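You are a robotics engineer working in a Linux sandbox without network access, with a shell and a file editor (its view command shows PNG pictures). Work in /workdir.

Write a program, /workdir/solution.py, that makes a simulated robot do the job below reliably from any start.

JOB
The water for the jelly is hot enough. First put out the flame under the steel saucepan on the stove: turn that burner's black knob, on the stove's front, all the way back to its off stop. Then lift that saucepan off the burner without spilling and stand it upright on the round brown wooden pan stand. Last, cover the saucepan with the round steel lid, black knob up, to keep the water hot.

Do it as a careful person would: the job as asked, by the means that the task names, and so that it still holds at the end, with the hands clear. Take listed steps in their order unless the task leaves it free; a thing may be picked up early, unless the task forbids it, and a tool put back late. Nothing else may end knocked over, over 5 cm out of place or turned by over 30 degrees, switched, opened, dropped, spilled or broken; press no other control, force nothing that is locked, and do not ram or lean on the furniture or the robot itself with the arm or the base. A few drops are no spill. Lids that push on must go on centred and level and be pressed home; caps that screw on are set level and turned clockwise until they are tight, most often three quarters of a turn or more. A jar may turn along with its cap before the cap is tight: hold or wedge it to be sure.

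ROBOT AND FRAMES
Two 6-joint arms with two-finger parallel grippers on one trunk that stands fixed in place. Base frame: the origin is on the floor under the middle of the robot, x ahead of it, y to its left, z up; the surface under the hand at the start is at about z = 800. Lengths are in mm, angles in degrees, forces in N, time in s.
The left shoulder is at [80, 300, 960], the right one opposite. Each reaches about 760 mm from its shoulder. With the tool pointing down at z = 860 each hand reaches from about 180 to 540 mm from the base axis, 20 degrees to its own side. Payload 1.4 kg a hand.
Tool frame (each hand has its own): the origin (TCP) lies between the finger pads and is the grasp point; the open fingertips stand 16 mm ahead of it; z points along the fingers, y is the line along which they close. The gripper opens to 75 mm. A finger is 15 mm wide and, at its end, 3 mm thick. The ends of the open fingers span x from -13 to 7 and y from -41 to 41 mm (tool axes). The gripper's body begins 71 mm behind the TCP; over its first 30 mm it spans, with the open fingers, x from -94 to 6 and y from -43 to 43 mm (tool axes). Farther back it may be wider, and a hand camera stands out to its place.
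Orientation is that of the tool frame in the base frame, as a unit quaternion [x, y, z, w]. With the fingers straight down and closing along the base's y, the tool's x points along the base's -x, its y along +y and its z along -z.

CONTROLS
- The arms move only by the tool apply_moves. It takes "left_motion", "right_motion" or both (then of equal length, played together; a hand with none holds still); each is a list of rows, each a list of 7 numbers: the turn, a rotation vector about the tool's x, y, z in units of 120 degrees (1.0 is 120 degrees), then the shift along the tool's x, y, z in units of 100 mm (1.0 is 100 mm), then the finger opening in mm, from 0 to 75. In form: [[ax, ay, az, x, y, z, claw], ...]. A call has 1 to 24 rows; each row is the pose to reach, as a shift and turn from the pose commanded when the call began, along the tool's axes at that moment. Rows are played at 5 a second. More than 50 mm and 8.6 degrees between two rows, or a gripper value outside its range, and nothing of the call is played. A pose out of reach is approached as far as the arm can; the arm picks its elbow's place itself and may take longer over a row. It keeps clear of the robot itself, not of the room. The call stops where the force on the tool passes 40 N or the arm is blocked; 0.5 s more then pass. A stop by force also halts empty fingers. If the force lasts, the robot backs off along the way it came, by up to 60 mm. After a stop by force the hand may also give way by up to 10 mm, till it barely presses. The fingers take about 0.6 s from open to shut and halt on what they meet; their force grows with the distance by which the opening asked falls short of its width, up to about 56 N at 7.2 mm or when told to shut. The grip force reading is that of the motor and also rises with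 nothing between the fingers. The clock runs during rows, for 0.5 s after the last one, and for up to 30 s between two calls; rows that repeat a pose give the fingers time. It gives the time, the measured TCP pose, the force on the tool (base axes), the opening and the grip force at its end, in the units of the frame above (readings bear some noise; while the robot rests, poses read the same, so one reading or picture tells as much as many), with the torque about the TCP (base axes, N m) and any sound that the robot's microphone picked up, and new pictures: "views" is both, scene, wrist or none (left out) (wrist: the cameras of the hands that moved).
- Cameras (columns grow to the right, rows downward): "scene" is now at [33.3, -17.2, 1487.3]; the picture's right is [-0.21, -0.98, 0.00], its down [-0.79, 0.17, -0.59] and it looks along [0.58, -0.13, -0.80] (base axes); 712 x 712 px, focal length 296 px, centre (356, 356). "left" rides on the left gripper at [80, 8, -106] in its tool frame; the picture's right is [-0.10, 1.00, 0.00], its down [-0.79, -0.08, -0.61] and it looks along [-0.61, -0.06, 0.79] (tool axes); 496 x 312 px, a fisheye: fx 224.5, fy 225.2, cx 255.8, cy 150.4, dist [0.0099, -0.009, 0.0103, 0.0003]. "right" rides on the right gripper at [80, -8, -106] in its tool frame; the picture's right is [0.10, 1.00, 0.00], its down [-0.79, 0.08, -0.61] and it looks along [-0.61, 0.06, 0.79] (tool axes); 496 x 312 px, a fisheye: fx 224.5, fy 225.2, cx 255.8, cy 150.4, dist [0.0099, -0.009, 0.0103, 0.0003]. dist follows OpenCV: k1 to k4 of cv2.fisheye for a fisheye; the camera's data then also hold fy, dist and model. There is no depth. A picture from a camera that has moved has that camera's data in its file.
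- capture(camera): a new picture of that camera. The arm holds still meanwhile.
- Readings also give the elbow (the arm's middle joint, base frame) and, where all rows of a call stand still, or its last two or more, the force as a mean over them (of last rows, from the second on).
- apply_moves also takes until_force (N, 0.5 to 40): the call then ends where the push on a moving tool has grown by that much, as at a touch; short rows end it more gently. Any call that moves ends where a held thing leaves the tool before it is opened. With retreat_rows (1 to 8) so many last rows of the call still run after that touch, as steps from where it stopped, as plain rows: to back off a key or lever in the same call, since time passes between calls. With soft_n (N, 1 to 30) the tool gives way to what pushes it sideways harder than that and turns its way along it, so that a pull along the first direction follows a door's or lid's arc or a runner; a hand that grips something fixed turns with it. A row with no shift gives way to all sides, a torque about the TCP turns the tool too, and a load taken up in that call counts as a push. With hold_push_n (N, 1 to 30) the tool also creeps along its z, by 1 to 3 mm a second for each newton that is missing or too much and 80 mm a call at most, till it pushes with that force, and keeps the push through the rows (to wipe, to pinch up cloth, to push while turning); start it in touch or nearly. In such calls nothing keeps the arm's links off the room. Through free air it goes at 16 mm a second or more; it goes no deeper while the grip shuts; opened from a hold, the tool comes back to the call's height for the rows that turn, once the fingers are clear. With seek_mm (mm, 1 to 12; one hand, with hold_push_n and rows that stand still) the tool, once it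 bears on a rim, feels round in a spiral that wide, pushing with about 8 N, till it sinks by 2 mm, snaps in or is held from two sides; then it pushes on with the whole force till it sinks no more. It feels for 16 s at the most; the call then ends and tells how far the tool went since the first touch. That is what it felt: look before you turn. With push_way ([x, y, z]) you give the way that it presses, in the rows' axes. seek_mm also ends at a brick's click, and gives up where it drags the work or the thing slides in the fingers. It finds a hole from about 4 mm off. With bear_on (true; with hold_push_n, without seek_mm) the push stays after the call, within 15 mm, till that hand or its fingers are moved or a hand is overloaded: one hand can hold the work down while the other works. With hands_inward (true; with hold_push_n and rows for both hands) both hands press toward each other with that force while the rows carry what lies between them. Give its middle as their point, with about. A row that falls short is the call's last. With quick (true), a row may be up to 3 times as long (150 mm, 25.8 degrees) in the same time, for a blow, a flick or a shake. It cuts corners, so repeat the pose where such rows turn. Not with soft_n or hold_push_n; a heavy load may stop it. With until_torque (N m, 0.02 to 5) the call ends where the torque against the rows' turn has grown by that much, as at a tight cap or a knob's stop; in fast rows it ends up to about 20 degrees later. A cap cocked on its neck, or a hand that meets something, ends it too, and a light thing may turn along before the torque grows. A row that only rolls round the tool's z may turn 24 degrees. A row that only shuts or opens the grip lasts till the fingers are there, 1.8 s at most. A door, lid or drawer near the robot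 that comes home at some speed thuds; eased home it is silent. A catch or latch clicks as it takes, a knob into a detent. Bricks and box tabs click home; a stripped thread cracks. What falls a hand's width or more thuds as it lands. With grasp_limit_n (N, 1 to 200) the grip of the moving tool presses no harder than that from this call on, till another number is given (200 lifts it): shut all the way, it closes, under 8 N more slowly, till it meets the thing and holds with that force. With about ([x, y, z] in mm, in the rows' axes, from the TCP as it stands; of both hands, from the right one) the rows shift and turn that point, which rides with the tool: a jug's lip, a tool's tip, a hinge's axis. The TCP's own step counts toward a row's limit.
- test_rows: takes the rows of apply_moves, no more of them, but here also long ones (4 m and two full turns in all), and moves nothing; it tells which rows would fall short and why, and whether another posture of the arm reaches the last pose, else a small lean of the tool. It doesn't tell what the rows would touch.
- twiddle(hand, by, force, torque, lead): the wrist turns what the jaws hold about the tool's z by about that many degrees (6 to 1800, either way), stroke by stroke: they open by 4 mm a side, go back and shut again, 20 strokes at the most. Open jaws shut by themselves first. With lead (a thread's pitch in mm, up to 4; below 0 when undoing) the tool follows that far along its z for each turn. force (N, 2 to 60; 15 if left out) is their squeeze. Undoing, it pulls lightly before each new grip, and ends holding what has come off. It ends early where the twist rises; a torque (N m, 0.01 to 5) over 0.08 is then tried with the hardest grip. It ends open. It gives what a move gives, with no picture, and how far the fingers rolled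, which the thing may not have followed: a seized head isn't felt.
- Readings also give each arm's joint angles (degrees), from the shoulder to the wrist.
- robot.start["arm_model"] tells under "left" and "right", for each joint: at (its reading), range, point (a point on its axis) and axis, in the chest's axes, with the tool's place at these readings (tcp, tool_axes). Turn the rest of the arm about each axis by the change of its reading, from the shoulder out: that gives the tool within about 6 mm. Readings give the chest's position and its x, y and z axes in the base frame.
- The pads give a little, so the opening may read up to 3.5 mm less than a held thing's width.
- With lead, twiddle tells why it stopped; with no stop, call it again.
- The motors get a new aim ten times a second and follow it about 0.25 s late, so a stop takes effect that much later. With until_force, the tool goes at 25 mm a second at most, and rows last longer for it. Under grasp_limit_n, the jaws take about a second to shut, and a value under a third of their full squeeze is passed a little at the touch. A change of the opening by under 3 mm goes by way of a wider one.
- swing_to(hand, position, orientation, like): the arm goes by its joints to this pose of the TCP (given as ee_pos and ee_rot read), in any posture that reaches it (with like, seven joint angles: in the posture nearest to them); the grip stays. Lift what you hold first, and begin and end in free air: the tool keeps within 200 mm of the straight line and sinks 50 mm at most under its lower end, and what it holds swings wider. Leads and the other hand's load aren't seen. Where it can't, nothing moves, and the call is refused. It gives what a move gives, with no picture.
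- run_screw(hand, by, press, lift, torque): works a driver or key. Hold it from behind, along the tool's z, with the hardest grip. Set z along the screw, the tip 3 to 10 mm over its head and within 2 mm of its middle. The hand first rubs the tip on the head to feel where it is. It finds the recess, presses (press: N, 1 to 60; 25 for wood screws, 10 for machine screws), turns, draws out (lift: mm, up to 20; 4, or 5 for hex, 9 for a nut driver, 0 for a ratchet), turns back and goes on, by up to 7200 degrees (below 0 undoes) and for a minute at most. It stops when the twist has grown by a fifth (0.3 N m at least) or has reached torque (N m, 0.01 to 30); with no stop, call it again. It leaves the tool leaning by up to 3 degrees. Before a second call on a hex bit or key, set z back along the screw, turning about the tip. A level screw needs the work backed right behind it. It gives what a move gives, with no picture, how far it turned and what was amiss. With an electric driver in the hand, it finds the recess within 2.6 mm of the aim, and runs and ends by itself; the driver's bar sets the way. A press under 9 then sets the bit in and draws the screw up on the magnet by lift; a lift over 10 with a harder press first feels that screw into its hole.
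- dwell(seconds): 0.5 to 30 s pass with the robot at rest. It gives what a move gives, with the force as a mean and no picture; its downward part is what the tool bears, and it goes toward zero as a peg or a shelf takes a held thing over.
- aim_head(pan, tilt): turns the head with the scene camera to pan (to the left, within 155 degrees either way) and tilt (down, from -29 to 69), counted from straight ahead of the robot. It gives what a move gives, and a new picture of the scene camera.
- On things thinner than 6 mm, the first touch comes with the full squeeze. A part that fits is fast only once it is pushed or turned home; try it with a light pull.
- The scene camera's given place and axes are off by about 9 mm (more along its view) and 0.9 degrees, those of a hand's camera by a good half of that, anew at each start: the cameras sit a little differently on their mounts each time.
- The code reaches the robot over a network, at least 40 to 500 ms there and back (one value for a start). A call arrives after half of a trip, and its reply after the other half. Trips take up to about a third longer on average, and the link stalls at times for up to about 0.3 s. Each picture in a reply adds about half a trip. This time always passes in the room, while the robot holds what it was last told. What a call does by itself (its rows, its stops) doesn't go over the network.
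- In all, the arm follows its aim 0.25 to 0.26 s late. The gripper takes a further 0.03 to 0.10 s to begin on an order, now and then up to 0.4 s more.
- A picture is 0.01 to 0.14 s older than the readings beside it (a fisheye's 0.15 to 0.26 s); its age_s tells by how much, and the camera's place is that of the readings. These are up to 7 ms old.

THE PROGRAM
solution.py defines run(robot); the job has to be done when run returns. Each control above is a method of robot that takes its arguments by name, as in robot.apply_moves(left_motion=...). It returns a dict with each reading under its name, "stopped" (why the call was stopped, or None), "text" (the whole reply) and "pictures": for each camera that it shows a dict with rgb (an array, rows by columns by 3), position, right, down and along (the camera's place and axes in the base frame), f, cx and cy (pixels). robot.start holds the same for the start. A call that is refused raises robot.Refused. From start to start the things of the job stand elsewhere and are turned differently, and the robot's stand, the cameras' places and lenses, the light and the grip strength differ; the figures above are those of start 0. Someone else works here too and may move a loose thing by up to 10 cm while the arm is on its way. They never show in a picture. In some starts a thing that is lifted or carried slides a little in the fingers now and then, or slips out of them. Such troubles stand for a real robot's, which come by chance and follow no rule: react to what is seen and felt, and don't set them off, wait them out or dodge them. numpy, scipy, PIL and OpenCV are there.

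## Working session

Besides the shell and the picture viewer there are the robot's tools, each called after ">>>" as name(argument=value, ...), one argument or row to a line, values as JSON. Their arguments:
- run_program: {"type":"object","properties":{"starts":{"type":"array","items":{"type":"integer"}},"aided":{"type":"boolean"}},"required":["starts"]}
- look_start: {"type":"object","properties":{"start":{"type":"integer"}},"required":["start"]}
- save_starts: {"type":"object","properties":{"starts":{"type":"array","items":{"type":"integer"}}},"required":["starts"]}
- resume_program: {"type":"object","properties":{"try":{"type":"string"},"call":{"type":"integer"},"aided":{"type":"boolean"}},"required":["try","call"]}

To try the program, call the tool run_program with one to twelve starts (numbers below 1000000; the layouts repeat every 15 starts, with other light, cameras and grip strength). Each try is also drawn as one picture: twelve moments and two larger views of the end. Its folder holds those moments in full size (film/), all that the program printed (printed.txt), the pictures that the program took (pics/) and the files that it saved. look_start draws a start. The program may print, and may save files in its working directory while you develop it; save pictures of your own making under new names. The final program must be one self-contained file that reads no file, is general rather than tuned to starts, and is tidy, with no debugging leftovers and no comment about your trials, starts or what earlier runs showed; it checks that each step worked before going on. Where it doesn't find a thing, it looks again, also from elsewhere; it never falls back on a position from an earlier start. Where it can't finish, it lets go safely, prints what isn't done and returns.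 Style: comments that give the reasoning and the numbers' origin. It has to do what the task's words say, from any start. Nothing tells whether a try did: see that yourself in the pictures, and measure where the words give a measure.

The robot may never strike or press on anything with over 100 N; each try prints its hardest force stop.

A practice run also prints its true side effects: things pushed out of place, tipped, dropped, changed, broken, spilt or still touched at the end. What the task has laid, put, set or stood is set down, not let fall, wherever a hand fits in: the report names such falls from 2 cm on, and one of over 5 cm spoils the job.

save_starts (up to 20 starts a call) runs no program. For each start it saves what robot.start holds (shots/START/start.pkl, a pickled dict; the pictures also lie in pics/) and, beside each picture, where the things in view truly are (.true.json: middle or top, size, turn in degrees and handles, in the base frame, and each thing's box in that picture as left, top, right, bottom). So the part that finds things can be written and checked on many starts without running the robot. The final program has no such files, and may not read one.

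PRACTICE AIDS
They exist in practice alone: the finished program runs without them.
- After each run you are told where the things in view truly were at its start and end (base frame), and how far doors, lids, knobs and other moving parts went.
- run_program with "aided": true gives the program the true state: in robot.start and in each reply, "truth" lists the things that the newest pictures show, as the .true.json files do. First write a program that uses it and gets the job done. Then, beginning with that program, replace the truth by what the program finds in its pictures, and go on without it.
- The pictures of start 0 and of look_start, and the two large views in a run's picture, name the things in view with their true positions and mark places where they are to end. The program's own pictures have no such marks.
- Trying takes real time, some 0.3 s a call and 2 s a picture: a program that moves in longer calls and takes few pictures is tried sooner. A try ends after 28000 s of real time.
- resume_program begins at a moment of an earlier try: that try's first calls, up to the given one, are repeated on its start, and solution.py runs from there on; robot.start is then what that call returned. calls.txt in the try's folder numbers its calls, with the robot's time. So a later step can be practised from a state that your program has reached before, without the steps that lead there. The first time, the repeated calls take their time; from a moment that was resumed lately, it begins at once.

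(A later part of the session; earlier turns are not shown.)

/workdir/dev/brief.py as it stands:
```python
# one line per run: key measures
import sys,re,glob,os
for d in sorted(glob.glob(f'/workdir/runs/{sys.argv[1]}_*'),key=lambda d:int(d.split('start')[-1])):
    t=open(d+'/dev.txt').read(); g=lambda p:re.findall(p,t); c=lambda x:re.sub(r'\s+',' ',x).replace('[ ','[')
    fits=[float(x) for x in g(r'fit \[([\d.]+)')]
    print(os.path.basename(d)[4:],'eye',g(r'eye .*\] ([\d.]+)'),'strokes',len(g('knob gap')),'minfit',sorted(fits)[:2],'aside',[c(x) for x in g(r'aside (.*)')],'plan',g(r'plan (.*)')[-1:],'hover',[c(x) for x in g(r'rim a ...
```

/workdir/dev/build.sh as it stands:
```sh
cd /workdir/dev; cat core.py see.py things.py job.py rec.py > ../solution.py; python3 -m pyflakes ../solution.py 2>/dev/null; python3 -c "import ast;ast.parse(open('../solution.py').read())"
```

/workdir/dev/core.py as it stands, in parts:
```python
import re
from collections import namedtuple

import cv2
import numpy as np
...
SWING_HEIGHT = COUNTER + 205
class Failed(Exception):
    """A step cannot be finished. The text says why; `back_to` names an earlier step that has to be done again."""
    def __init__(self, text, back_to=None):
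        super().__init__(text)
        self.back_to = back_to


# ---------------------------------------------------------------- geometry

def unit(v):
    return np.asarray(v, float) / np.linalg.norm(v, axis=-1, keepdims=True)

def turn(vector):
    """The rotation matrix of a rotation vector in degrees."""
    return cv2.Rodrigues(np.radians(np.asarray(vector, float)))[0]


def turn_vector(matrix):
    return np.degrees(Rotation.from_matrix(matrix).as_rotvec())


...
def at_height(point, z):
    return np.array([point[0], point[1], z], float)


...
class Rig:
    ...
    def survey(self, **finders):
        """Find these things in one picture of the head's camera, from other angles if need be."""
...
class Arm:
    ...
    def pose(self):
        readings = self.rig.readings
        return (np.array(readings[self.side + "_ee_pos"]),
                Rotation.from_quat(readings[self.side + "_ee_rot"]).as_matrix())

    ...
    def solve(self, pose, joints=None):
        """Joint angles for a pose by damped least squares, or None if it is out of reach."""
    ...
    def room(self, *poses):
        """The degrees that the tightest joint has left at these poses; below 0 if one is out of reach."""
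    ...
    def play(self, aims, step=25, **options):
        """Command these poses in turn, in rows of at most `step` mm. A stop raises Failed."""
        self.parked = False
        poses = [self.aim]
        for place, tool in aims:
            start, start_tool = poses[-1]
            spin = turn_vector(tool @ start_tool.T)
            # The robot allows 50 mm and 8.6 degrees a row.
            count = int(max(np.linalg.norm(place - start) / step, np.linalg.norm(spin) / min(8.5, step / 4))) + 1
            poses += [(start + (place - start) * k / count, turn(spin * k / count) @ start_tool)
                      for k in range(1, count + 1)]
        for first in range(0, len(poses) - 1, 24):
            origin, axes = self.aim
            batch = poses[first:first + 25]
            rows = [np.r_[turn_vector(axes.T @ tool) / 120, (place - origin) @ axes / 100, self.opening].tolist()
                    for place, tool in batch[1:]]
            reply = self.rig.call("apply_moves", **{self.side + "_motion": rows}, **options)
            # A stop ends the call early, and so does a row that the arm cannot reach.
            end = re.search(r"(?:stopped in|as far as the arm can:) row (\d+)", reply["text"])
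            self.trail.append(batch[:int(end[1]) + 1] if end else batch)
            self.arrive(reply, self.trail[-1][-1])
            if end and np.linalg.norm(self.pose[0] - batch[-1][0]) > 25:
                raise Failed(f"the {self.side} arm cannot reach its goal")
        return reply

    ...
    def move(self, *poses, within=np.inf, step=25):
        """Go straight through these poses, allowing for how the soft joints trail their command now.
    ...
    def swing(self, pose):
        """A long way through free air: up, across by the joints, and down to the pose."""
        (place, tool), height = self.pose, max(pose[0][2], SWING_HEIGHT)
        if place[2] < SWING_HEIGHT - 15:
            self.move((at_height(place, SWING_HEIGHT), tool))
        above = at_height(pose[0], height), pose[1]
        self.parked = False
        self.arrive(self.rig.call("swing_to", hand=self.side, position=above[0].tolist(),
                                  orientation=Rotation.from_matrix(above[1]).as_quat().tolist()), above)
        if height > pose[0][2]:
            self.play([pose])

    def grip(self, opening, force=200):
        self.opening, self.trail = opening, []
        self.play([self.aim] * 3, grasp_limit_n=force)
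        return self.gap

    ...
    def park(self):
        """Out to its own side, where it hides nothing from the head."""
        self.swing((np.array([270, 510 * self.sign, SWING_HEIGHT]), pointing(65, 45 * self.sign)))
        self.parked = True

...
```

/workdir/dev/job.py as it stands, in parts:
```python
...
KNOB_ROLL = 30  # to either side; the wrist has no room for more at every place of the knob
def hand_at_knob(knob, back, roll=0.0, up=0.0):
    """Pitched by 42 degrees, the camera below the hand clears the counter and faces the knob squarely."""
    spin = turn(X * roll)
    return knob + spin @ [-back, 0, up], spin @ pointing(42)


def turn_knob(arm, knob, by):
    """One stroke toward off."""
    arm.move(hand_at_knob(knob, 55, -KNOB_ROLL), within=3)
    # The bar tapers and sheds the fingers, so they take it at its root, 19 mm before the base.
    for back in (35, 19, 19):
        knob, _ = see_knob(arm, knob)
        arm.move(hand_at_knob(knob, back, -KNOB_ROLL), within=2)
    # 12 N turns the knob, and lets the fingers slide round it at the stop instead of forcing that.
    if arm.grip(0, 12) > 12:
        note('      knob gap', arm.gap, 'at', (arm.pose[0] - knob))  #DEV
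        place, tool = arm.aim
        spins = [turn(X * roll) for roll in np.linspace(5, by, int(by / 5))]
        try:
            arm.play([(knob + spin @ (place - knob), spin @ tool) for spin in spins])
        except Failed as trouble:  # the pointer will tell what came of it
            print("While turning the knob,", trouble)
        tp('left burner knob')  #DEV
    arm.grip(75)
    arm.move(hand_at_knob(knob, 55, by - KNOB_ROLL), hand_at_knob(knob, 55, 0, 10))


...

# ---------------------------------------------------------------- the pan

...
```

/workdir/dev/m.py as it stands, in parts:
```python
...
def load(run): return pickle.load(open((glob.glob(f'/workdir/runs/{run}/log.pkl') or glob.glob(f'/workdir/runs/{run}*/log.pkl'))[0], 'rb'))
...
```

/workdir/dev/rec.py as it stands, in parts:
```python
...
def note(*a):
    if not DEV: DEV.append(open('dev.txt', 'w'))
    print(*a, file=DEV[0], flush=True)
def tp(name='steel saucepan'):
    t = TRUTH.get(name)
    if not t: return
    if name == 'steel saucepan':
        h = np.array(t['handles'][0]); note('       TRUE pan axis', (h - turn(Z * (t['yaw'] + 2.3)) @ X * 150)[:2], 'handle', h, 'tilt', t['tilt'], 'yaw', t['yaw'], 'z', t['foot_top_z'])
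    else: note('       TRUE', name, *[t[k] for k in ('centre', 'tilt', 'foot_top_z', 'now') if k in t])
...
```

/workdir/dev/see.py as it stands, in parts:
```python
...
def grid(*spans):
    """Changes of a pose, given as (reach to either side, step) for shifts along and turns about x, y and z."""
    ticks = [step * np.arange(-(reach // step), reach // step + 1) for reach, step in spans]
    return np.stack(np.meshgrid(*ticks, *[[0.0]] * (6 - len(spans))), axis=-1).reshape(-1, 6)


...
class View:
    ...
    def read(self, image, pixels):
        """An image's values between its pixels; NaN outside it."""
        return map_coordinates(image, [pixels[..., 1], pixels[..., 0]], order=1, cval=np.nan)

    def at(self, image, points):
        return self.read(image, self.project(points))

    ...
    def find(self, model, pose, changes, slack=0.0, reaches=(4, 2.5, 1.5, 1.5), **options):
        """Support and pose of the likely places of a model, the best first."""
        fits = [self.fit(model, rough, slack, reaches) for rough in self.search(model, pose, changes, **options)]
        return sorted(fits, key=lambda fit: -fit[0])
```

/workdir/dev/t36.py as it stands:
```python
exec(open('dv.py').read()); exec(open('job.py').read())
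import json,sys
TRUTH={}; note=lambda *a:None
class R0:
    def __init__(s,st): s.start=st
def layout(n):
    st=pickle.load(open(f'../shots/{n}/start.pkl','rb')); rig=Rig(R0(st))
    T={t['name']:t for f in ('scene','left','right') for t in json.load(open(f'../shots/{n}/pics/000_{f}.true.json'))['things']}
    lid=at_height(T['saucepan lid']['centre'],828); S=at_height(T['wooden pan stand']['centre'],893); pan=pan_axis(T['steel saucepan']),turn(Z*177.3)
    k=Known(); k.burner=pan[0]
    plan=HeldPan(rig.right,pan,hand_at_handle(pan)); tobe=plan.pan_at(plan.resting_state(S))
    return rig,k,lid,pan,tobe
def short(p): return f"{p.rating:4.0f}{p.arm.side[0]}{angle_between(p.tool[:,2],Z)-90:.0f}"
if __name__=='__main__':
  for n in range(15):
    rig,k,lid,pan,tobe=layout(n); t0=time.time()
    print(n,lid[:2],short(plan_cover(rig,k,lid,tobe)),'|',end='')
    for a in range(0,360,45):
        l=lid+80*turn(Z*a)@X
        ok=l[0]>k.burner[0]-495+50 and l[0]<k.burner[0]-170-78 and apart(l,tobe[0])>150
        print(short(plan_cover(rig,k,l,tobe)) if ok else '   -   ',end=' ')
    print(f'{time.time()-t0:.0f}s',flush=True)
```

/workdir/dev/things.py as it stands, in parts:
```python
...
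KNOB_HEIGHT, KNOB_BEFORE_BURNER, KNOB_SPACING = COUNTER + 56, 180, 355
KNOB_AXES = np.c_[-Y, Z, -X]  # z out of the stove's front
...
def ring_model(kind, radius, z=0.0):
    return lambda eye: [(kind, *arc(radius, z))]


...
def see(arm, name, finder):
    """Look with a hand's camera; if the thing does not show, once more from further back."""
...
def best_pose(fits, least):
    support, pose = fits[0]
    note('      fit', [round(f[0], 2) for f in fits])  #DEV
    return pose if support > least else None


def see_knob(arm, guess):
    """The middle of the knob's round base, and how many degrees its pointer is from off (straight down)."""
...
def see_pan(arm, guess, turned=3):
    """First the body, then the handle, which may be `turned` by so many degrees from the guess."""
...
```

```bash
cd /workdir/dev; python3 brief.py 019
```

```text
start20 eye ['0.98', '0.87'] strokes 2 minfit [0.76, 0.83] aside ['[318.7 260. 828. ]'] plan ['18 left [(70, -31), (70, -31)]'] hover ['[3.6 -1.9 45. ]'] end ['[5.6 0.1 80. ]'] laid ['[-0.1 -0.7 2.7] 0.7184'] lid ['[1.9 -2.1 26. ]'] [] []
start21 eye ['0.89', '0.82'] strokes 2 minfit [0.66, 0.76] aside [] plan ['16 left [(50, -30), (50, -16)]'] hover ['[-17.6 4.3 45. ]'] end ['[-2.8 7.8 80. ]'] laid ['[1.2 -0.3 1.1] 0.95215'] lid ['[5.8 0.6 26. ]'] ['the right arm stopped in row 8 (right hand): the held thing left the tool; the commanded pose is now the measured one'] ['stopped in row 8 (right hand): the held thing left the tool; the commanded pose is now the measured one']
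start22 eye ['0.86', '0.88'] strokes 2 minfit [0.65, 0.67] aside ['[439.6 460. 828. ]'] plan ['20 left [(55, 24), (55, -7)]'] hover ['[-14.4 3.3 45. ]'] end ['[-2.7 8.8 80. ]'] laid ['[2.4 -0.2 1.3] 0.90133'] lid ['[4.4 -0.6 26. ]'] [] []
start23 eye ['0.91', '0.83'] strokes 2 minfit [0.74, 0.75] aside [] plan ['18 right [(60, 20), (60, 52)]'] hover ['[-2.3 3.2 45. ]'] end ['[-1.1 2.7 80. ]'] laid ['[0.9 1.5 1.9] 0.198587'] lid ['[3.2 0.4 26. ]'] [] []
start24 eye ['0.92', '0.89'] strokes 4 minfit [0.69, 0.78] aside ['[370.4 -120. 828. ]'] plan ['20 left [(55, -53), (55, -16)]'] hover ['[12.9 0.9 45. ]', 'None'] end ['[-5.4 -1.2 80. ]'] laid ['[1.2 0.2 1.5] 0.885364'] lid ['[4. 2.3 26. ]'] [] ['stopped in row 5 (right hand): the held thing left the tool; the commanded pose is now the measured one']
start25 eye ['0.98', '0.84'] strokes 2 minfit [0.86, 0.87] aside [] plan [] hover [] end [] laid [] lid [] ['the right arm stopped in row 1 (right hand): the held thing left the tool; the commanded pose is now the measured one', 'the right arm cannot reach its goal', 'the right arm cannot reach its goal', 'the right arm cannot reach its goal', 'the right arm cannot reach its goal', 'the right arm cannot reach its goal'] ['stopped in row 1 (right hand): the held thing left the tool; the commanded pose is now the measured one']
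start26 eye ['0.97', '0.92'] strokes 2 minfit [0.73, 0.77] aside [] plan ['14 left [(55, -30), (55, -15)]'] hover ['[-10.8 5.6 45. ]'] end ['[-1. 4.6 80. ]'] laid ['[2.1 -0.9 2. ] 0.66409'] lid ['[4.5 1.2 26. ]'] [] []
start27 eye ['0.91', '0.79'] strokes 2 minfit [0.71, 0.73] aside [] plan ['20 right [(55, 18), (55, 53)]'] hover ['[6.6 4.3 45. ]', '[-20.3 -1.4 45. ]'] end ['[3.5 4.1 80. ]'] laid ['[1.1 2.4 2. ] 0.615952'] lid ['[4.1 1.3 26. ]'] [] []
```

```bash
cd /workdir/dev; sed -n '/put_out_flame>survey/,$p' ../runs/019_start25/dev.txt | grep -v "fit " | cut -c1-170 | head -62; python3 - <<'E'
import pickle,numpy as np
L=pickle.load(open('../runs/019_start25/log.pkl','rb'))
for i,e in enumerate(L):
    r=e['rep']
    if 20<i<52 and 'right_joint angles' in r: print(i,r['right_joint angles'],r['right_moment'],[r[k][:150] for k in r if 'reach' in k])
E
```

```text
  9 t=11.5 put_out_flame>survey aim_head PIC
 10 t=13.7 put_out_flame>swing swing_to r0 p=[403.3, -11.5, 1005.0] gap=74.9 F=[-3.0, -4.5, -2.6]
 11 t=14.7 put_out_flame>swing apply_moves r2 p=[405.5, -9.2, 971.0] gap=74.9 F=[0.8, 1.6, 2.0]
 12 t=16.1 put_out_flame>move apply_moves r4 p=[456.7, -11.3, 886.3] gap=74.9 F=[-3.8, -2.6, -0.2]
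 13 t=17.0 put_out_flame>see_knob>see apply_moves r1 p=[456.7, -11.4, 886.3] gap=74.9 F=[-3.8, -2.6, 0.5] PIC
      knob [7.4 0.2 7.6] 89 18 true 90.0
 14 t=18.8 put_out_flame>turn_knob>move apply_moves r5 p=[536.7, 5.1, 865.8] gap=74.9 F=[-7.7, -9.4, -0.1]
 15 t=19.6 put_out_flame>turn_knob>move apply_moves r1 p=[531.5, 2.0, 858.8] gap=74.9 F=[2.4, 2.7, 0.2]
 16 t=20.3 put_out_flame>turn_knob>move apply_moves r1 p=[531.0, 2.4, 858.4] gap=74.9 F=[6.1, 6.8, -0.8]
 17 t=21.1 put_out_flame>turn_knob>see_knob>see apply_moves r1 p=[531.1, 2.3, 858.4] gap=74.9 F=[4.2, 5.8, -1.3] PIC
      knob [0.2 6.3 8.9] 89 23 true 90.0
 18 t=22.1 put_out_flame>turn_knob>move apply_moves r1 p=[544.2, 13.1, 879.7] gap=74.9 F=[-6.2, -8.0, 0.5]
 19 t=22.9 put_out_flame>turn_knob>move apply_moves r1 p=[541.3, 8.3, 859.6] gap=74.9 F=[-8.5, -10.1, -0.4]
 20 t=23.6 put_out_flame>turn_knob>move apply_moves r1 p=[543.9, 10.0, 864.4] gap=74.9 F=[-7.1, -8.6, -1.2]
 21 t=24.4 put_out_flame>turn_knob>see_knob>see apply_moves r1 p=[544.0, 10.0, 864.6] gap=74.9 F=[-5.0, -4.9, -0.6] PIC
      knob [1.8 3.7 7.5] 89 30 true 90.0
 22 t=25.4 put_out_flame>turn_knob>move apply_moves r1 p=[563.1, 6.2, 868.7] gap=74.9 F=[-7.2, -6.9, -0.2]
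 23 t=26.2 put_out_flame>turn_knob>move apply_moves r1 p=[561.2, 5.7, 858.3] gap=74.9 F=[-8.5, -8.9, -0.6]
 24 t=27.0 put_out_flame>turn_knob>move apply_moves r1 p=[561.8, 5.5, 860.6] gap=74.9 F=[-2.6, -3.2, -0.9]
 25 t=27.7 put_out_flame>turn_knob>see_knob>see apply_moves r1 p=[561.8, 5.5, 860.7] gap=74.9 F=[-1.2, -0.9, -0.3] PIC
      knob [0.4 4.6 7.5] 88 16 true 90.0
 26 t=29.0 put_out_flame>turn_knob>move apply_moves r1 p=[562.3, 8.3, 869.7] gap=74.9 F=[-8.5, -10.0, 1.0]
 27 t=29.8 put_out_flame>turn_knob>move apply_moves r1 p=[557.4, 4.6, 849.8] gap=74.9 F=[6.5, 6.3, -0.4]
 28 t=30.6 put_out_flame>turn_knob>move apply_moves r1 p=[564.3, 11.2, 877.5] gap=74.9 F=[-1.1, -1.8, 0.1]
 29 t=34.4 put_out_flame>turn_knob>grip apply_moves r3 p=[560.7, 11.6, 869.4] gap=38.2 F=[-2.4, -2.4, -1.1]
      knob gap 38.2 at [-18.7   4.    5.9]
 30 t=37.3 put_out_flame>turn_knob apply_moves r12 p=[562.4, 0.7, 870.2] gap=32.0 F=[3.4, 1.2, 0.1]
       TRUE left burner knob [579.0, 3.0, 856.0] 58.5
 31 t=38.7 put_out_flame>turn_knob>grip apply_moves r3 p=[561.6, 0.9, 868.7] gap=74.9 F=[2.2, 1.7, -0.4]
 32 t=40.7 put_out_flame>turn_knob>move apply_moves r7 p=[523.1, 8.1, 877.1] gap=74.9 F=[-5.2, -4.3, -0.1]
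 33 t=41.5 put_out_flame>see_knob>see apply_moves r1 p=[523.1, 8.2, 877.3] gap=74.9 F=[-4.1, -3.2, -0.5] PIC
      knob [2.9 3.8 6.6] 56 14 true 57.9
 34 t=43.2 put_out_flame>turn_knob>move apply_moves r5 p=[528.2, 7.0, 863.7] gap=74.9 F=[-5.8, -7.6, -0.5]
 35 t=44.0 put_out_flame>turn_knob>see_knob>see apply_moves r1 p=[528.2, 7.1, 863.7] gap=74.9 F=[-3.9, -6.5, -0.6] PIC
      knob [0.8 6.2 7.9] 57 27 true 57.9
 36 t=45.0 put_out_flame>turn_knob>move apply_moves r1 p=[542.1, 12.4, 864.1] gap=74.9 F=[-7.6, -8.7, -0.4]
 37 t=45.7 put_out_flame>turn_knob>move apply_moves r1 p=[546.2, 6.9, 865.0] gap=74.9 F=[-8.9, -10.8, -0.8]
 38 t=46.7 put_out_flame>turn_knob>move apply_moves r1 p=[547.0, 8.7, 864.2] gap=74.9 F=[5.8, 8.0, 0.8]
 39 t=47.5 put_out_flame>turn_knob>see_knob>see apply_moves r1 p=[546.0, 8.9, 862.1] gap=74.9 F=[1.0, 1.2, 0.7] PIC
      knob [0.8 4.9 7.7] 58 26 true 57.9
 40 t=48.5 put_out_flame>turn_knob>move apply_moves r1 p=[557.3, 9.8, 868.6] gap=74.9 F=[-7.1, -7.3, 0.7]
 41 t=49.3 put_out_flame>turn_knob>move apply_moves r1 p=[562.6, 6.8, 862.1] gap=74.9 F=[5.9, 6.7, 0.1]
 42 t=50.3 put_out_flame>turn_knob>move apply_moves r1 p=[562.8, 6.8, 864.0] gap=74.9 F=[2.7, 4.7, 0.7]
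 43 t=51.1 put_out_flame>turn_knob>see_knob>see apply_moves r1 p=[562.7, 6.9, 863.6] gap=74.9 F=[-0.5, -0.5, 1.3] PIC
      knob [0.8 4.3 7.2] 56 23 true 57.9
 44 t=52.0 put_out_flame>turn_knob>move apply_moves r1 p=[558.7, 5.2, 851.6] gap=74.9 F=[5.0, 4.9, -1.0]
 45 t=52.8 put_out_flame>turn_knob>move apply_moves r1 p=[560.4, 7.5, 862.2] gap=74.9 F=[-2.0, -2.0, -1.3]
 46 t=57.6 put_out_flame>turn_knob>grip apply_moves r3 p=[556.8, 6.7, 864.5] gap=21.6 F=[3.7, 6.4, 0.7]
      knob gap 21.6 at [-23.   -0.6   1.3]
 47 t=60.6 put_out_flame>turn_knob apply_moves r12 p=[558.2, 5.6, 858.7] gap=31.7 F=[0.7, 2.7, 0.0]
       TRUE left burner knob [579.0, 3.0, 856.0] -0.0
 48 t=62.0 put_out_flame>turn_knob>grip apply_moves r3 p=[561.8, 2.0, 860.2] gap=74.5 F=[2.8, 2.6, -1.2]
 49 t=63.9 put_out_flame>turn_knob>move apply_moves r7 p=[525.6, 7.4, 882.8] gap=74.5 F=[-6.3, -5.0, -0.2]
 50 t=64.7 put_out_flame>see_knob>see apply_moves r1 p=[525.6, 7.5, 883.0] gap=74.5 F=[-4.5, -4.9, -0.8] PIC
      knob [3.  4.6 6.5] -1 15 true -0.0
 51 t=67.0 put_out_flame>turn_knob>move apply_moves r6 p=[529.6, 8.6, 864.9] gap=74.5 F=[0.9, 1.2, 0.6]
 52 t=67.8 put_out_flame>turn_knob>move apply_moves r1 p=[525.6, 7.2, 857.8] gap=74.5 F=[-2.9, -4.0, 0.4]
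 53 t=68.5 put_out_flame>turn_knob>move apply_moves r1 p=[526.4, 8.5, 860.0] gap=74.5 F=[4.1, 4.7, 0.2]
 54 t=69.3 put_out_flame>turn_knob>see_knob>see apply_moves r1 p=[526.4, 8.5, 859.7] gap=74.5 F=[1.8, 2.9, 0.6] PIC
      knob [0.6 6.1 8.5] -2 33 true -0.0
 55 t=70.3 put_out_flame>turn_knob>move apply_moves r1 p=[544.3, 11.6, 876.3] gap=74.5 F=[-10.3, -10.9, -1.0]
 56 t=71.0 put_out_flame>turn_knob>move apply_moves r1 p=[544.5, 8.6, 866.8] gap=74.5 F=[0.1, 0.1, 2.2]
21 [44.4, 65.7, 0.0, 41.1, 46.2, 139.5, 18.2] [0.01, -0.07, -0.03] []
22 [42.8, 70.1, 0.0, 31.9, 48.9, 138.9, 16.2] [0.04, -0.09, -0.08] []
23 [42.9, 70.6, 0.0, 33.2, 48.0, 138.7, 15.8] [0.07, -0.1, -0.08] []
24 [42.8, 70.5, 0.0, 32.7, 48.4, 138.7, 15.9] [-0.02, -0.05, 0.03] []
25 [42.8, 70.5, 0.0, 32.7, 48.4, 138.7, 15.9] [0.01, -0.05, -0.01] []
26 [43.0, 70.9, 0.0, 30.0, 50.3, 138.7, 16.2] [0.04, -0.05, 0.02] []
27 [43.0, 70.6, 0.0, 34.8, 47.5, 138.7, 16.3] [-0.07, 0.03, 0.0] []
28 [43.0, 70.9, 0.0, 28.5, 50.7, 138.6, 16.5] [-0.04, -0.03, 0.03] []
29 [43.2, 70.9, 0.0, 29.8, 50.4, 138.3, 16.7] [0.15, -0.02, 0.02] []
30 [29.4, 39.6, 0.0, 94.4, -9.1, 94.6, 41.0] [-0.15, -0.02, 0.01] []
31 [29.4, 39.6, 0.0, 94.9, -9.7, 94.4, 40.9] [-0.1, 0.01, -0.01] []
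32 [39.7, 40.7, 0.0, 82.4, 15.8, 117.9, 29.9] [0.09, -0.01, 0.01] []
33 [39.7, 40.7, 0.0, 82.4, 15.8, 117.9, 29.9] [0.07, -0.03, 0.01] []
34 [45.3, 60.8, 0.0, 50.4, 43.0, 139.5, 20.3] [0.09, -0.04, 0.03] []
35 [45.3, 60.8, 0.0, 50.4, 43.0, 139.5, 20.3] [0.09, -0.02, 0.02] []
36 [44.8, 65.2, 0.0, 42.4, 45.1, 139.6, 17.7] [0.08, 0.0, 0.03] []
37 [44.1, 65.5, 0.0, 41.6, 45.6, 139.6, 17.5] [0.0, -0.08, -0.02] []
38 [44.1, 66.0, 0.0, 40.8, 45.7, 139.5, 17.6] [-0.08, 0.07, -0.07] []
39 [44.2, 66.0, 0.0, 41.1, 45.6, 139.5, 17.6] [-0.03, 0.0, -0.01] []
40 [43.5, 68.9, 0.0, 34.4, 48.2, 139.3, 17.4] [0.05, -0.05, -0.02] []
41 [42.8, 71.2, 0.0, 31.0, 49.2, 138.7, 15.9] [-0.08, -0.05, -0.08] []
42 [42.8, 71.4, 0.0, 30.2, 49.8, 138.7, 15.9] [-0.08, 0.04, -0.04] []
43 [42.9, 71.4, 0.0, 30.2, 49.8, 138.7, 15.9] [-0.03, 0.01, -0.02] []
44 [42.9, 70.9, 0.0, 33.6, 48.1, 138.4, 16.0] [-0.05, 0.02, 0.03] []
45 [42.9, 71.1, 0.0, 30.9, 49.9, 138.4, 16.5] [0.03, 0.0, 0.02] []
46 [43.3, 69.6, 0.0, 33.6, 49.0, 139.0, 16.5] [-0.09, -0.02, -0.06] []
47 [30.3, 41.0, 0.0, 93.8, -8.5, 95.3, 39.8] [-0.48, -0.11, 0.05] []
48 [29.5, 41.0, 0.0, 93.9, -8.9, 94.6, 41.1] [-0.15, 0.02, 0.02] []
49 [39.4, 40.2, 0.0, 82.3, 15.7, 117.6, 29.5] [0.14, -0.02, 0.06] []
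50 [39.4, 40.2, 0.0, 82.3, 15.7, 117.6, 29.5] [0.09, -0.02, 0.01] []
51 [45.3, 61.2, 0.0, 49.5, 43.2, 139.6, 19.7] [0.03, 0.05, -0.01] []
```

```bash
cd /workdir/dev; grep -A2 "knob gap" ../runs/019_start24/dev.txt | cut -c1-200; grep "      knob \[" ../runs/019_start24/dev.txt; grep -h -A2 "knob gap" ../runs/019_start2{0,1,2,3,6,7}/dev.txt | grep -v "^--" | sed 's/put_out_flame>turn_knob apply_moves//; s/TRUE left burner knob \[.*\]/now/' | paste - - - | tr -s ' ' | cut -c1-170
```

```text
      knob gap 38.5 at [-17.4   3.1   4.4]
 26 t=43.0 put_out_flame>turn_knob apply_moves r12 p=[557.1, 6.1, 881.5] gap=32.5 F=[0.3, -0.1, 3.7]
       TRUE left burner knob [579.0, 3.0, 856.0] 57.1
--
      knob gap 31.7 at [-20.6  -3.2  -8.9]
 42 t=71.2 put_out_flame>turn_knob apply_moves r12 p=[556.4, 16.8, 858.2] gap=31.5 F=[5.7, 4.3, -1.6]
       TRUE left burner knob [579.0, 3.0, 856.0] -0.0
--
      knob gap 33.5 at [-22.   -2.6  -7.8]
 59 t=98.7 put_out_flame>turn_knob apply_moves r5 p=[551.2, 10.8, 862.3] gap=26.0 F=[3.6, 2.3, 1.4] STOP stopped in row 5 (right hand): the held thing left the tool; the commanded pose is now the meas
       TRUE left burner knob [579.0, 3.0, 856.0] 9.0
--
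      knob gap 21.8 at [-20.7  -1.2  -4.1]
 77 t=128.6 put_out_flame>turn_knob apply_moves r7 p=[555.9, 11.5, 867.5] gap=23.1 F=[1.3, 4.1, 2.2]
       TRUE left burner knob [579.0, 3.0, 856.0] -0.0
      knob [ 2.1 11.  18.9] 88 33 true 90.0
      knob [-4.  13.8 13.6] 87 26 true 90.0
      knob [-2.8 10.9 13.4] 89 22 true 90.0
      knob [-2.7 12.1 14.6] 88 21 true 90.0
      knob [-0.9 12.3 17. ] 54 21 true 56.1
      knob [-4.8 13.8 13.5] 54 21 true 56.1
      knob [-2.6 10.9 14.3] 54 27 true 56.1
      knob [-0.3 13.3 13.9] 54 27 true 56.1
      knob [-1.  11.8 17.1] -3 16 true -0.0
      knob [-4.  13.8 13.3] -2 13 true -0.0
      knob [-3.3 11.1 13.3] -1 25 true -0.0
      knob [-1.3 12.6 13.8] -2 23 true -0.0
      knob [-0.9  9.  17.8] 14 24 true 16.2
      knob [-5.  13.8 13.6] 15 29 true 16.2
      knob [-2.7 10.9 13.1] 15 30 true 16.2
      knob [-1.9 12.8 14.2] 14 23 true 16.2
      knob [-0.7 12.2 16.8] -1 14 true -0.0
 knob gap 38.7 at [-18.7 0.7 -0.3]	 24 t=33.0 l12 p=[513.7, 51.7, 862.1] gap=38.7 F=[-1.7, -0.9, 0.8]	 now 31.2
 knob gap 21.8 at [-23.3 -1.4 -3.7]	 38 t=54.3 l11 p=[508.8, 55.1, 854.4] gap=31.0 F=[-2.4, -0.6, 1.9]	 now -0.0
 knob gap 38.6 at [-18.2 -0.3 -0.9]	 24 t=33.2 r12 p=[562.2, -197.9, 858.8] gap=38.6 F=[-0.3, -1.1, 3.5]	 now 30.9
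 knob gap 21.4 at [-23.5 -2.7 -3.9]	 37 t=53.5 r10 p=[558.4, -198.0, 852.2] gap=27.4 F=[0.9, 0.9, 3.8]	 now -0.0
 knob gap 38.4 at [-18.3 -0.5 0.8]	 24 t=31.9 l12 p=[562.2, 2.0, 862.2] gap=38.1 F=[-10.7, 9.7, 0.4]	 now 31.6
 knob gap 21.4 at [-21.9 -0.9 -3. ]	 39 t=53.7 l11 p=[557.2, 5.6, 854.5] gap=32.2 F=[-11.5, 9.9, 0.6]	 now -0.0
 knob gap 38.5 at [-18.9 -0.9 0.5]	 27 t=33.8 l12 p=[563.1, 4.1, 858.5] gap=38.5 F=[-4.7, 6.9, 0.0]	 now 32.4
 knob gap 21.5 at [-21.4 -1.1 -2.3]	 42 t=55.5 l11 p=[558.2, 5.0, 853.5] gap=31.5 F=[-10.9, 8.5, 1.2]	 now -0.0
 knob gap 38.2 at [-18.9 0. -0.6]	 24 t=39.2 l12 p=[562.5, 53.4, 857.6] gap=38.2 F=[-5.6, 4.3, -1.1]	 now 32.6
 knob gap 21.6 at [-22.8 -1.3 -3.5]	 40 t=66.1 l11 p=[556.6, 55.4, 852.8] gap=31.3 F=[-11.3, 8.1, -1.4]	 now -0.0
 knob gap 38.4 at [-17.9 -0.1 -1. ]	 25 t=37.9 l12 p=[561.5, 0.9, 861.9] gap=38.4 F=[-7.5, 7.2, -1.5]	 now 32.8
 knob gap 21.7 at [-21.8 -1. -4.1]	 40 t=63.9 l12 p=[555.5, 2.6, 856.6] gap=31.6 F=[-10.0, 10.2, 1.4]	 now -0.0
```

```bash
cd /workdir/dev; sed -n '/^ 56 t=/,$p' ../runs/019_start25/dev.txt | grep -v "fit " | cut -c1-190 | head -32; python3 - <<'E'
import pickle,numpy as np
L=pickle.load(open('../runs/019_start25/log.pkl','rb'))
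for i,e in enumerate(L):
    r=e['rep']; T={t['name']:t for t in r.get('truth') or []}
    if 60<i<78 and 'right_joint angles' in r: print(i,r['right_joint angles'],T.get('left burner knob',{}).get('now'),[r[k][:150] for k in r if 'reach' in k])
E
cat > t42.py <<'E'
__name__='x'; exec(open('t36.py').read())
seen=set()
for n in range(15):
    rig,k,lid,pan,tobe=layout(n); kn=at_height(k.burner-180*X,856); key=tuple(np.round(kn[:2],-1))
    if key in seen: print(n,key); continue
    seen.add(key); s=''
    for arm in rig.arms:
        s+=' | '+arm.side
        for roll in (-45,-30,-15,0,15,30,45):
            j=arm.solve(hand_at_knob(kn,19,roll)); s+='   --  ' if j is None else f' {j[2]:3.0f}/{min((j-arm.low)[[0,1,3,4,5]].min(),(arm.high-j).min()):2.0f}'
    print(n,key,s)
E
python3 t42.py
```

```text
 56 t=71.0 put_out_flame>turn_knob>move apply_moves r1 p=[544.5, 8.6, 866.8] gap=74.5 F=[0.1, 0.1, 2.2]
 57 t=72.0 put_out_flame>turn_knob>move apply_moves r1 p=[543.7, 8.1, 860.7] gap=74.5 F=[-4.0, -4.8, 0.5]
 58 t=72.8 put_out_flame>turn_knob>see_knob>see apply_moves r1 p=[543.8, 8.0, 860.9] gap=74.5 F=[-3.4, -3.0, 0.0] PIC
      knob [1.7 3.9 7.6] -1 25 true -0.0
 59 t=73.8 put_out_flame>turn_knob>move apply_moves r1 p=[561.6, 6.7, 862.9] gap=74.5 F=[-9.1, -8.8, 0.8]
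 60 t=74.5 put_out_flame>turn_knob>see_knob>see apply_moves r1 p=[561.8, 6.7, 863.2] gap=74.5 F=[-5.4, -5.5, -0.8] PIC
      knob [1.3 3.9 7.1] -1 27 true -0.0
 61 t=75.6 put_out_flame>turn_knob>move apply_moves r1 p=[561.7, 7.0, 860.6] gap=74.5 F=[-9.5, -9.8, 0.1]
 62 t=76.4 put_out_flame>turn_knob>move apply_moves r1 p=[560.8, 6.2, 855.9] gap=74.5 F=[2.6, 3.2, 0.4]
 63 t=77.1 put_out_flame>turn_knob>move apply_moves r1 p=[560.1, 4.7, 856.2] gap=74.5 F=[-3.9, -4.6, -1.0]
 64 t=81.4 put_out_flame>turn_knob>grip apply_moves r3 p=[556.6, 6.4, 862.7] gap=22.3 F=[-0.3, 0.0, 0.2] STOP stopped in row 1 (right hand): the held thing left the tool; the commanded pose 
MISHAP the right arm stopped in row 1 (right hand): the held thing left the tool; the commanded pose is now the measured one
 65 t=82.7 withdraw>put_back apply_moves r1 p=[557.1, 6.2, 863.1] gap=21.6 F=[-2.9, -0.1, 0.2]
 66 t=84.3 withdraw>grip apply_moves r3 p=[561.6, 6.0, 869.4] gap=69.8 F=[-4.0, -4.8, 0.4]
 67 t=85.7 withdraw>back_off>move apply_moves r4 p=[496.5, 32.5, 904.5] gap=69.8 F=[-0.6, -1.6, -2.3]
 68 t=86.7 withdraw>park>swing>move apply_moves r5 p=[498.0, 32.4, 949.9] gap=69.8 F=[-0.3, 0.7, -0.5]
 69 t=None put_out_flame>survey capture PIC
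 70 t=87.9 put_out_flame>swing>move apply_moves r3 p=[497.5, 32.9, 950.1] gap=69.8 F=[1.1, 1.3, -1.0]
MISHAP the right arm cannot reach its goal
 71 t=89.1 withdraw>grip apply_moves r3 p=[497.5, 32.9, 950.1] gap=69.8 F=[1.3, 0.7, 0.0]
 72 t=89.9 withdraw>back_off>move apply_moves r4 p=[488.5, 35.3, 949.7] gap=69.8 F=[1.2, 0.3, -0.7]
 73 t=90.9 withdraw>park>swing>move apply_moves r3 p=[487.4, 34.0, 951.2] gap=69.8 F=[-2.0, -2.3, -0.7]
 74 t=None put_out_flame>survey capture PIC
 75 t=92.1 put_out_flame>swing>move apply_moves r3 p=[486.1, 32.3, 954.5] gap=69.8 F=[1.0, -0.2, -1.5]
MISHAP the right arm cannot reach its goal
 76 t=93.2 withdraw>grip apply_moves r3 p=[486.1, 32.4, 954.6] gap=69.8 F=[0.4, -0.5, -1.5]
 77 t=94.0 withdraw>back_off>move apply_moves r4 p=[474.9, 35.8, 964.6] gap=69.8 F=[-0.8, 0.8, -0.9]
 78 t=94.8 withdraw>park>swing>move apply_moves r2 p=[474.6, 35.7, 971.8] gap=69.8 F=[0.3, -0.4, -0.6]
 79 t=None put_out_flame>survey capture PIC
 80 t=96.0 put_out_flame>swing>move apply_moves r2 p=[473.1, 34.2, 974.8] gap=69.8 F=[-1.1, -0.9, -1.0]
MISHAP the right arm cannot reach its goal
 81 t=97.2 withdraw>grip apply_moves r3 p=[473.1, 34.1, 974.8] gap=69.8 F=[-0.4, 0.1, -0.7]
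61 [42.9, 71.0, 0.0, 31.8, 48.8, 138.6, 16.0] -0.0 []
62 [42.9, 70.6, 0.0, 33.6, 47.6, 138.6, 16.0] -0.0 []
63 [42.9, 70.2, 0.0, 34.2, 47.6, 138.6, 16.0] -0.0 []
64 [43.4, 69.6, 0.0, 34.1, 48.6, 139.4, 16.2] 27.3 []
65 [43.3, 69.3, 0.0, 34.7, 48.0, 139.2, 16.0] 29.2 []
66 [42.9, 69.5, 0.0, 33.0, 48.5, 139.1, 16.0] 28.4 []
67 [49.7, 63.1, 0.0, 36.0, 60.9, 141.1, 25.8] 28.4 []
68 [49.5, 67.4, 0.0, 17.3, 73.5, 141.1, 25.7] 28.4 ["row 2 (row 2: the arm can't take that pose from this posture; short by 8.0 mm and 0.0 degrees)"]
70 [49.6, 67.4, 0.0, 17.1, 73.6, 141.1, 25.7] 28.4 ["row 1 (row 1: the arm can't take that pose from this posture; short by 15.0 mm and 0.0 degrees)"]
71 [49.6, 67.4, 0.0, 17.1, 73.6, 141.1, 25.7] 28.4 []
72 [50.5, 67.3, 0.0, 17.1, 75.5, 141.2, 26.8] 28.4 ["row 1 (row 1: the arm can't take that pose from this posture; short by 11.0 mm and 0.0 degrees)"]
73 [50.5, 67.1, 0.0, 17.2, 76.0, 141.2, 26.8] 28.4 ["row 1 (row 1: the arm can't take that pose from this posture; short by 15.0 mm and 0.0 degrees)"]
75 [50.5, 66.9, 0.0, 16.7, 76.8, 141.2, 26.8] 28.4 ["row 1 (row 1: the arm can't take that pose from this posture; short by 15.0 mm and 0.0 degrees)"]
76 [50.5, 66.9, 0.0, 16.7, 76.8, 141.2, 26.8] 28.4 []
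77 [51.7, 66.1, 0.0, 15.9, 79.4, 141.5, 28.4] 28.4 ["row 1 (row 1: the arm can't take that pose from this posture; short by 9.0 mm and 0.0 degrees)"]
0 (np.float64(590.0), np.float64(-100.0))  | left  83/63  72/64  55/58   --     --     --     --   | right  71/33  78/44  86/57  93/69 100/75 106/69 111/59
1 (np.float64(590.0), np.float64(0.0))  | left 101/63  94/76  84/73  72/62  58/51  37/40   --   | right   --    37/40  58/51  72/62  84/73  94/76 101/63
2 (np.float64(640.0), np.float64(-150.0))  | left  47/48   --     --     --     --     --     --   | right  68/38  73/49  78/62  84/75  89/77  94/76  98/65
3 (np.float64(590.0), np.float64(50.0))  | left 107/61 101/74  93/77  84/65  74/53  63/42  50/31 | right   --     --    24/39  55/59  72/67  84/71  93/65
4 (np.float64(590.0), np.float64(0.0))
5 (np.float64(540.0), np.float64(50.0))  | left 120/54 114/61 107/68  98/63  89/51  78/40  68/29 | right   --    15/24  55/47  73/57  87/67  98/72 107/60
6 (np.float64(590.0), np.float64(-200.0))  | left  51/50   --     --     --     --     --     --   | right  95/39  98/51 101/64 105/70 108/67 111/64 114/60
7 (np.float64(590.0), np.float64(0.0))
8 (np.float64(590.0), np.float64(0.0))
9 (np.float64(590.0), np.float64(0.0))
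10 (np.float64(590.0), np.float64(0.0))
11 (np.float64(590.0), np.float64(50.0))
12 (np.float64(590.0), np.float64(0.0))
13 (np.float64(640.0), np.float64(-250.0))  | left   --     --     --     --     --     --     --   | right  88/45  89/57  90/70  92/79  94/79  95/66  97/54
14 (np.float64(590.0), np.float64(0.0))
```

```bash
cd /workdir/dev; python3 - <<'E'
def sub(f,a,b):
    s=open(f).read(); assert s.count(a)==1,(f,a,s.count(a)); open(f,'w').write(s.replace(a,b))
s=open('job.py').read()
i=s.index('def turn_knob('); j=s.index('# ---------------------------------------------------------------- the pan')
s=s[:i]+'''def turn_knob(arm, knob, angle):
    """One stroke toward off, for a pointer that is `angle` degrees from it."""
    # The shutting fingers turn the bar to their own roll, so they never start beyond the pointer.
    first = -np.clip(angle, 0, KNOB_ROLL)
    arm.move(hand_at_knob(knob, 55, first), within=3)
    # The bar tapers and sheds the fingers, so they take it at its root, 19 mm before the base.
    for back in (35, 19, 19):
        knob, _ = see_knob(arm, knob)
        arm.move(hand_at_knob(knob, back, first), within=2)
    # The robot may take the bar's turning between the fingers for a slip; the pointer will tell what came of it.
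    with suppress(Failed):
        # 12 N turns the knob, and lets the fingers slide round it at the stop instead of forcing that.
        arm.grip(0, 12)
    note('      knob gap', arm.gap, 'at', (arm.pose[0] - knob))  #DEV
    place, tool = arm.aim
    with suppress(Failed):
        spins = [turn(X * roll) for roll in np.arange(5, KNOB_ROLL - first + 1, 5)]
        arm.play([(knob + spin @ (place - knob), spin @ tool) for spin in spins])
    tp('left burner knob')  #DEV
    rolled = turn_vector(arm.pose[1] @ tool.T)[0]
    arm.grip(75)
    arm.move(hand_at_knob(knob, 55, first + rolled), hand_at_knob(knob, 55, 0, 10))


def put_out_flame(rig, known):
    """Turn the knob before the pan's burner to its off stop."""
    _, known.burner = rig.survey(pan=find_pan)
    knob = at_height(known.burner - KNOB_BEFORE_BURNER * X, KNOB_HEIGHT)
    # The arm needs room where a stroke begins, for there it has to be exact.
    arm = max(rig.arms, key=lambda arm: arm.room(*[hand_at_knob(knob, 10, roll) for roll in (-KNOB_ROLL, 0, 10)]))
    arm.swing(hand_at_knob(knob, 160, 0, 110))
    arm.move(hand_at_knob(knob, 105, 0, 35))
    knob, angle = see_knob(arm, knob)
    for _ in range(6):
        turn_knob(arm, knob, angle)
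        before, (knob, angle) = angle, see_knob(arm, knob)
        # A stroke from within 60 degrees runs into the stop. The pointer is read within about 4 degrees;
        # if it reads a little more but has not yielded at all, it is at the stop too.
        if (before <= 60 and angle <= 4) or before - 2 <= angle <= 10:
            break
    else:
        raise Failed("the knob does not come to its off stop")
    arm.move(hand_at_knob(knob, 160, 0, 110))
    arm.park()


'''+s[j:]
open('job.py','w').write(s)
sub('core.py','''from collections import namedtuple
''','''from collections import namedtuple
from contextlib import suppress
''')
sub('core.py','''        self.back_to = back_to

''','''        self.back_to = back_to


class OutOfReach(Failed):
    """The arm has gone as far as it can, which is well short of its goal."""

''')
sub('core.py','raise Failed(f"the {self.side} arm cannot reach its goal")','raise OutOfReach(f"the {self.side} arm cannot reach its goal")')
sub('core.py','''            self.move((at_height(place, SWING_HEIGHT), tool))''','''            with suppress(OutOfReach):
                self.move((at_height(place, SWING_HEIGHT), tool))''')
E
grep -n "def see_knob" -A14 things.py; grep -h "      knob \[" ../runs/01[4-9]*/dev.txt | awk '{print $(NF-3)-$NF, $(NF-2)}' | python3 -c "
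import sys,numpy as np
a=np.array([l.split() for l in sys.stdin],float); print(len(a),np.percentile(a[:,0],[0,1,5,50,95,99,100]),np.sort(a[:,1])[:10])"
```

```text
164:def see_knob(arm, guess):
165-    """The middle of the knob's round base, and how many degrees its pointer is from off (straight down)."""
166-    view, (centre, _) = see(arm, "knob", lambda view: best_pose(view.find(
167-        ring_model("dark", 22.5), (guess, KNOB_AXES), grid((60, 2.5), (40, 2.5), (36, 12)), distance=15), 0.72))
168-    angles = np.arange(-32, 144)
169-    spin = np.radians(angles)[:, None, None]
170-    rays = np.linspace(16.5, 21, 6)[:, None] * (-Z * np.cos(spin) - Y * np.sin(spin))
171-    light = view.at(view.grey, centre + rays).mean(axis=1)
172-    # The pointer is a thin pale mark: brighter than the knob 12 degrees to either side.
173-    peak = np.nan_to_num(light[12:-12] - np.maximum(light[:-24], light[24:]))
174-    note('      knob', centre - TRUTH.get('left burner knob', {}).get('centre', centre), angles[12 + peak.argmax()], round(peak.max()), 'true', TRUTH.get('left burner knob', {}).get('now'))  #DEV
175-    return centre, angles[12 + peak.argmax()] if peak.max() > 5 else None
176-
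177-
178-def see_pan(arm, guess, turned=3):
200 [-5.    -4.9   -3.14   0.6    4.     5.005  5.5  ] [ 9. 10. 11. 11. 13. 13. 13. 13. 13. 13.]
```

```bash
cd /workdir/dev; python3 - <<'E'
def sub(f,a,b):
    s=open(f).read(); assert s.count(a)==1,(f,a,s.count(a)); open(f,'w').write(s.replace(a,b))
s=open('things.py').read()
i=s.index('def see_knob('); j=s.index('def see_pan(')
s=s[:i]+'''def read_pointer(view, centre):
    """How many degrees the knob's pointer is from off (straight down), or None."""
    angles = np.arange(-32, 144)
    spin = np.radians(angles)[:, None, None]
    rays = np.linspace(16.5, 21, 6)[:, None] * (-Z * np.cos(spin) - Y * np.sin(spin))
    light = view.at(view.grey, centre + rays).mean(axis=1)
    # It is a thin pale mark: brighter than the knob 12 degrees to either side.
    peak = np.nan_to_num(light[12:-12] - np.maximum(light[:-24], light[24:]))
    note('      knob', centre - TRUTH.get('left burner knob', {}).get('centre', centre), angles[12 + peak.argmax()], round(peak.max()), 'true', TRUTH.get('left burner knob', {}).get('now'))  #DEV
    return angles[12 + peak.argmax()] if peak.max() > 4 else None


def see_knob(arm, guess):
    """The middle of the knob's round base, and its pointer's angle."""
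    def finder(view):
        shifts = grid((60, 2.5), (40, 2.5), (36, 12))
        base = best_pose(view.find(ring_model("dark", 22.5), (guess, KNOB_AXES), shifts, distance=15), 0.72)
        angle = None if base is None else read_pointer(view, base[0])
        return None if angle is None else (base[0], angle)

    return see(arm, "knob", finder)[1]


'''+s[j:]
open('things.py','w').write(s)
sub('job.py','''    """One stroke toward off, for a pointer that is `angle` degrees from it."""''','''    """One stroke toward off, for a pointer `angle` degrees from it. Tells whether it ran on past the stop."""''')
sub('job.py','''    rolled = turn_vector(arm.pose[1] @ tool.T)[0]
    arm.grip(75)
    arm.move(hand_at_knob(knob, 55, first + rolled), hand_at_knob(knob, 55, 0, 10))
''','''    last, gap = first + turn_vector(arm.pose[1] @ tool.T)[0], arm.gap
    note('      knob last', round(last), gap)  #DEV
    arm.grip(75)
    arm.move(hand_at_knob(knob, 55, last), hand_at_knob(knob, 55, 0, 10))
    # From further than 60 degrees the fingers hold the bar by its corners and leave it short of the stop.
    return angle <= 60 and last > 15 and gap > 12
''')
sub('job.py','''        turn_knob(arm, knob, angle)
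        before, (knob, angle) = angle, see_knob(arm, knob)
        # A stroke from within 60 degrees runs into the stop. The pointer is read within about 4 degrees;
        # if it reads a little more but has not yielded at all, it is at the stop too.
        if (before <= 60 and angle <= 4) or before - 2 <= angle <= 10:
''','''        past_stop = turn_knob(arm, knob, angle)
        before, (knob, angle) = angle, see_knob(arm, knob)
        # The pointer is read within about 4 degrees. If it reads a little more but has not yielded, it is home too.
        if past_stop and (angle <= 4 or before - 2 <= angle <= 10):
''')
E
sh build.sh; grep -n "rim at hover None" -B8 -A6 ../runs/019_start24/dev.txt | cut -c1-150
```

```text
216-       TRUE pan axis [439.8 191. ] handle [438.  41. 911.] tilt 4 yaw -93.0 z [811.0, 938.0]
217-132 t=None move_pan>carry_pan>lower_pan capture PIC
218-      rim down [-11.3  -4.6   0. ]
219-      resting [441.5 197.9 964.9] (np.float64(149.21935757632653), np.float64(93.0))
220-133 t=227.7 move_pan>carry_pan>lower_pan>carry apply_moves r17 p=[438.7, 39.3, 964.2] gap=13.8 F=[-1.0, 1.3, -11.7]
221-      state [441.5 197.9 964.9  93.    1. ]
222-       TRUE pan axis [452.8 197. ] handle [451.  47. 947.] tilt 5 yaw -93.0 z [843.0, 977.0]
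223-134 t=None move_pan>carry_pan>lower_pan capture PIC
224:      rim at hover None
225-135 t=233.4 move_pan>carry_pan>lower_pan>set_down>carry apply_moves r20 p=[436.9, 38.4, 923.2] gap=13.5 F=[-1.4, -1.3, -0.5]
226-      state [441.5 197.9 919.9  93.    0. ]
227-       TRUE pan axis [451.8 196. ] handle [450.  46. 911.] tilt 4 yaw -93.0 z [811.0, 938.0]
228-136 t=None move_pan>carry_pan>lower_pan capture PIC
229-      rim down [0.5 1.  0. ]
230-      stand [0. 0. 0.]
```

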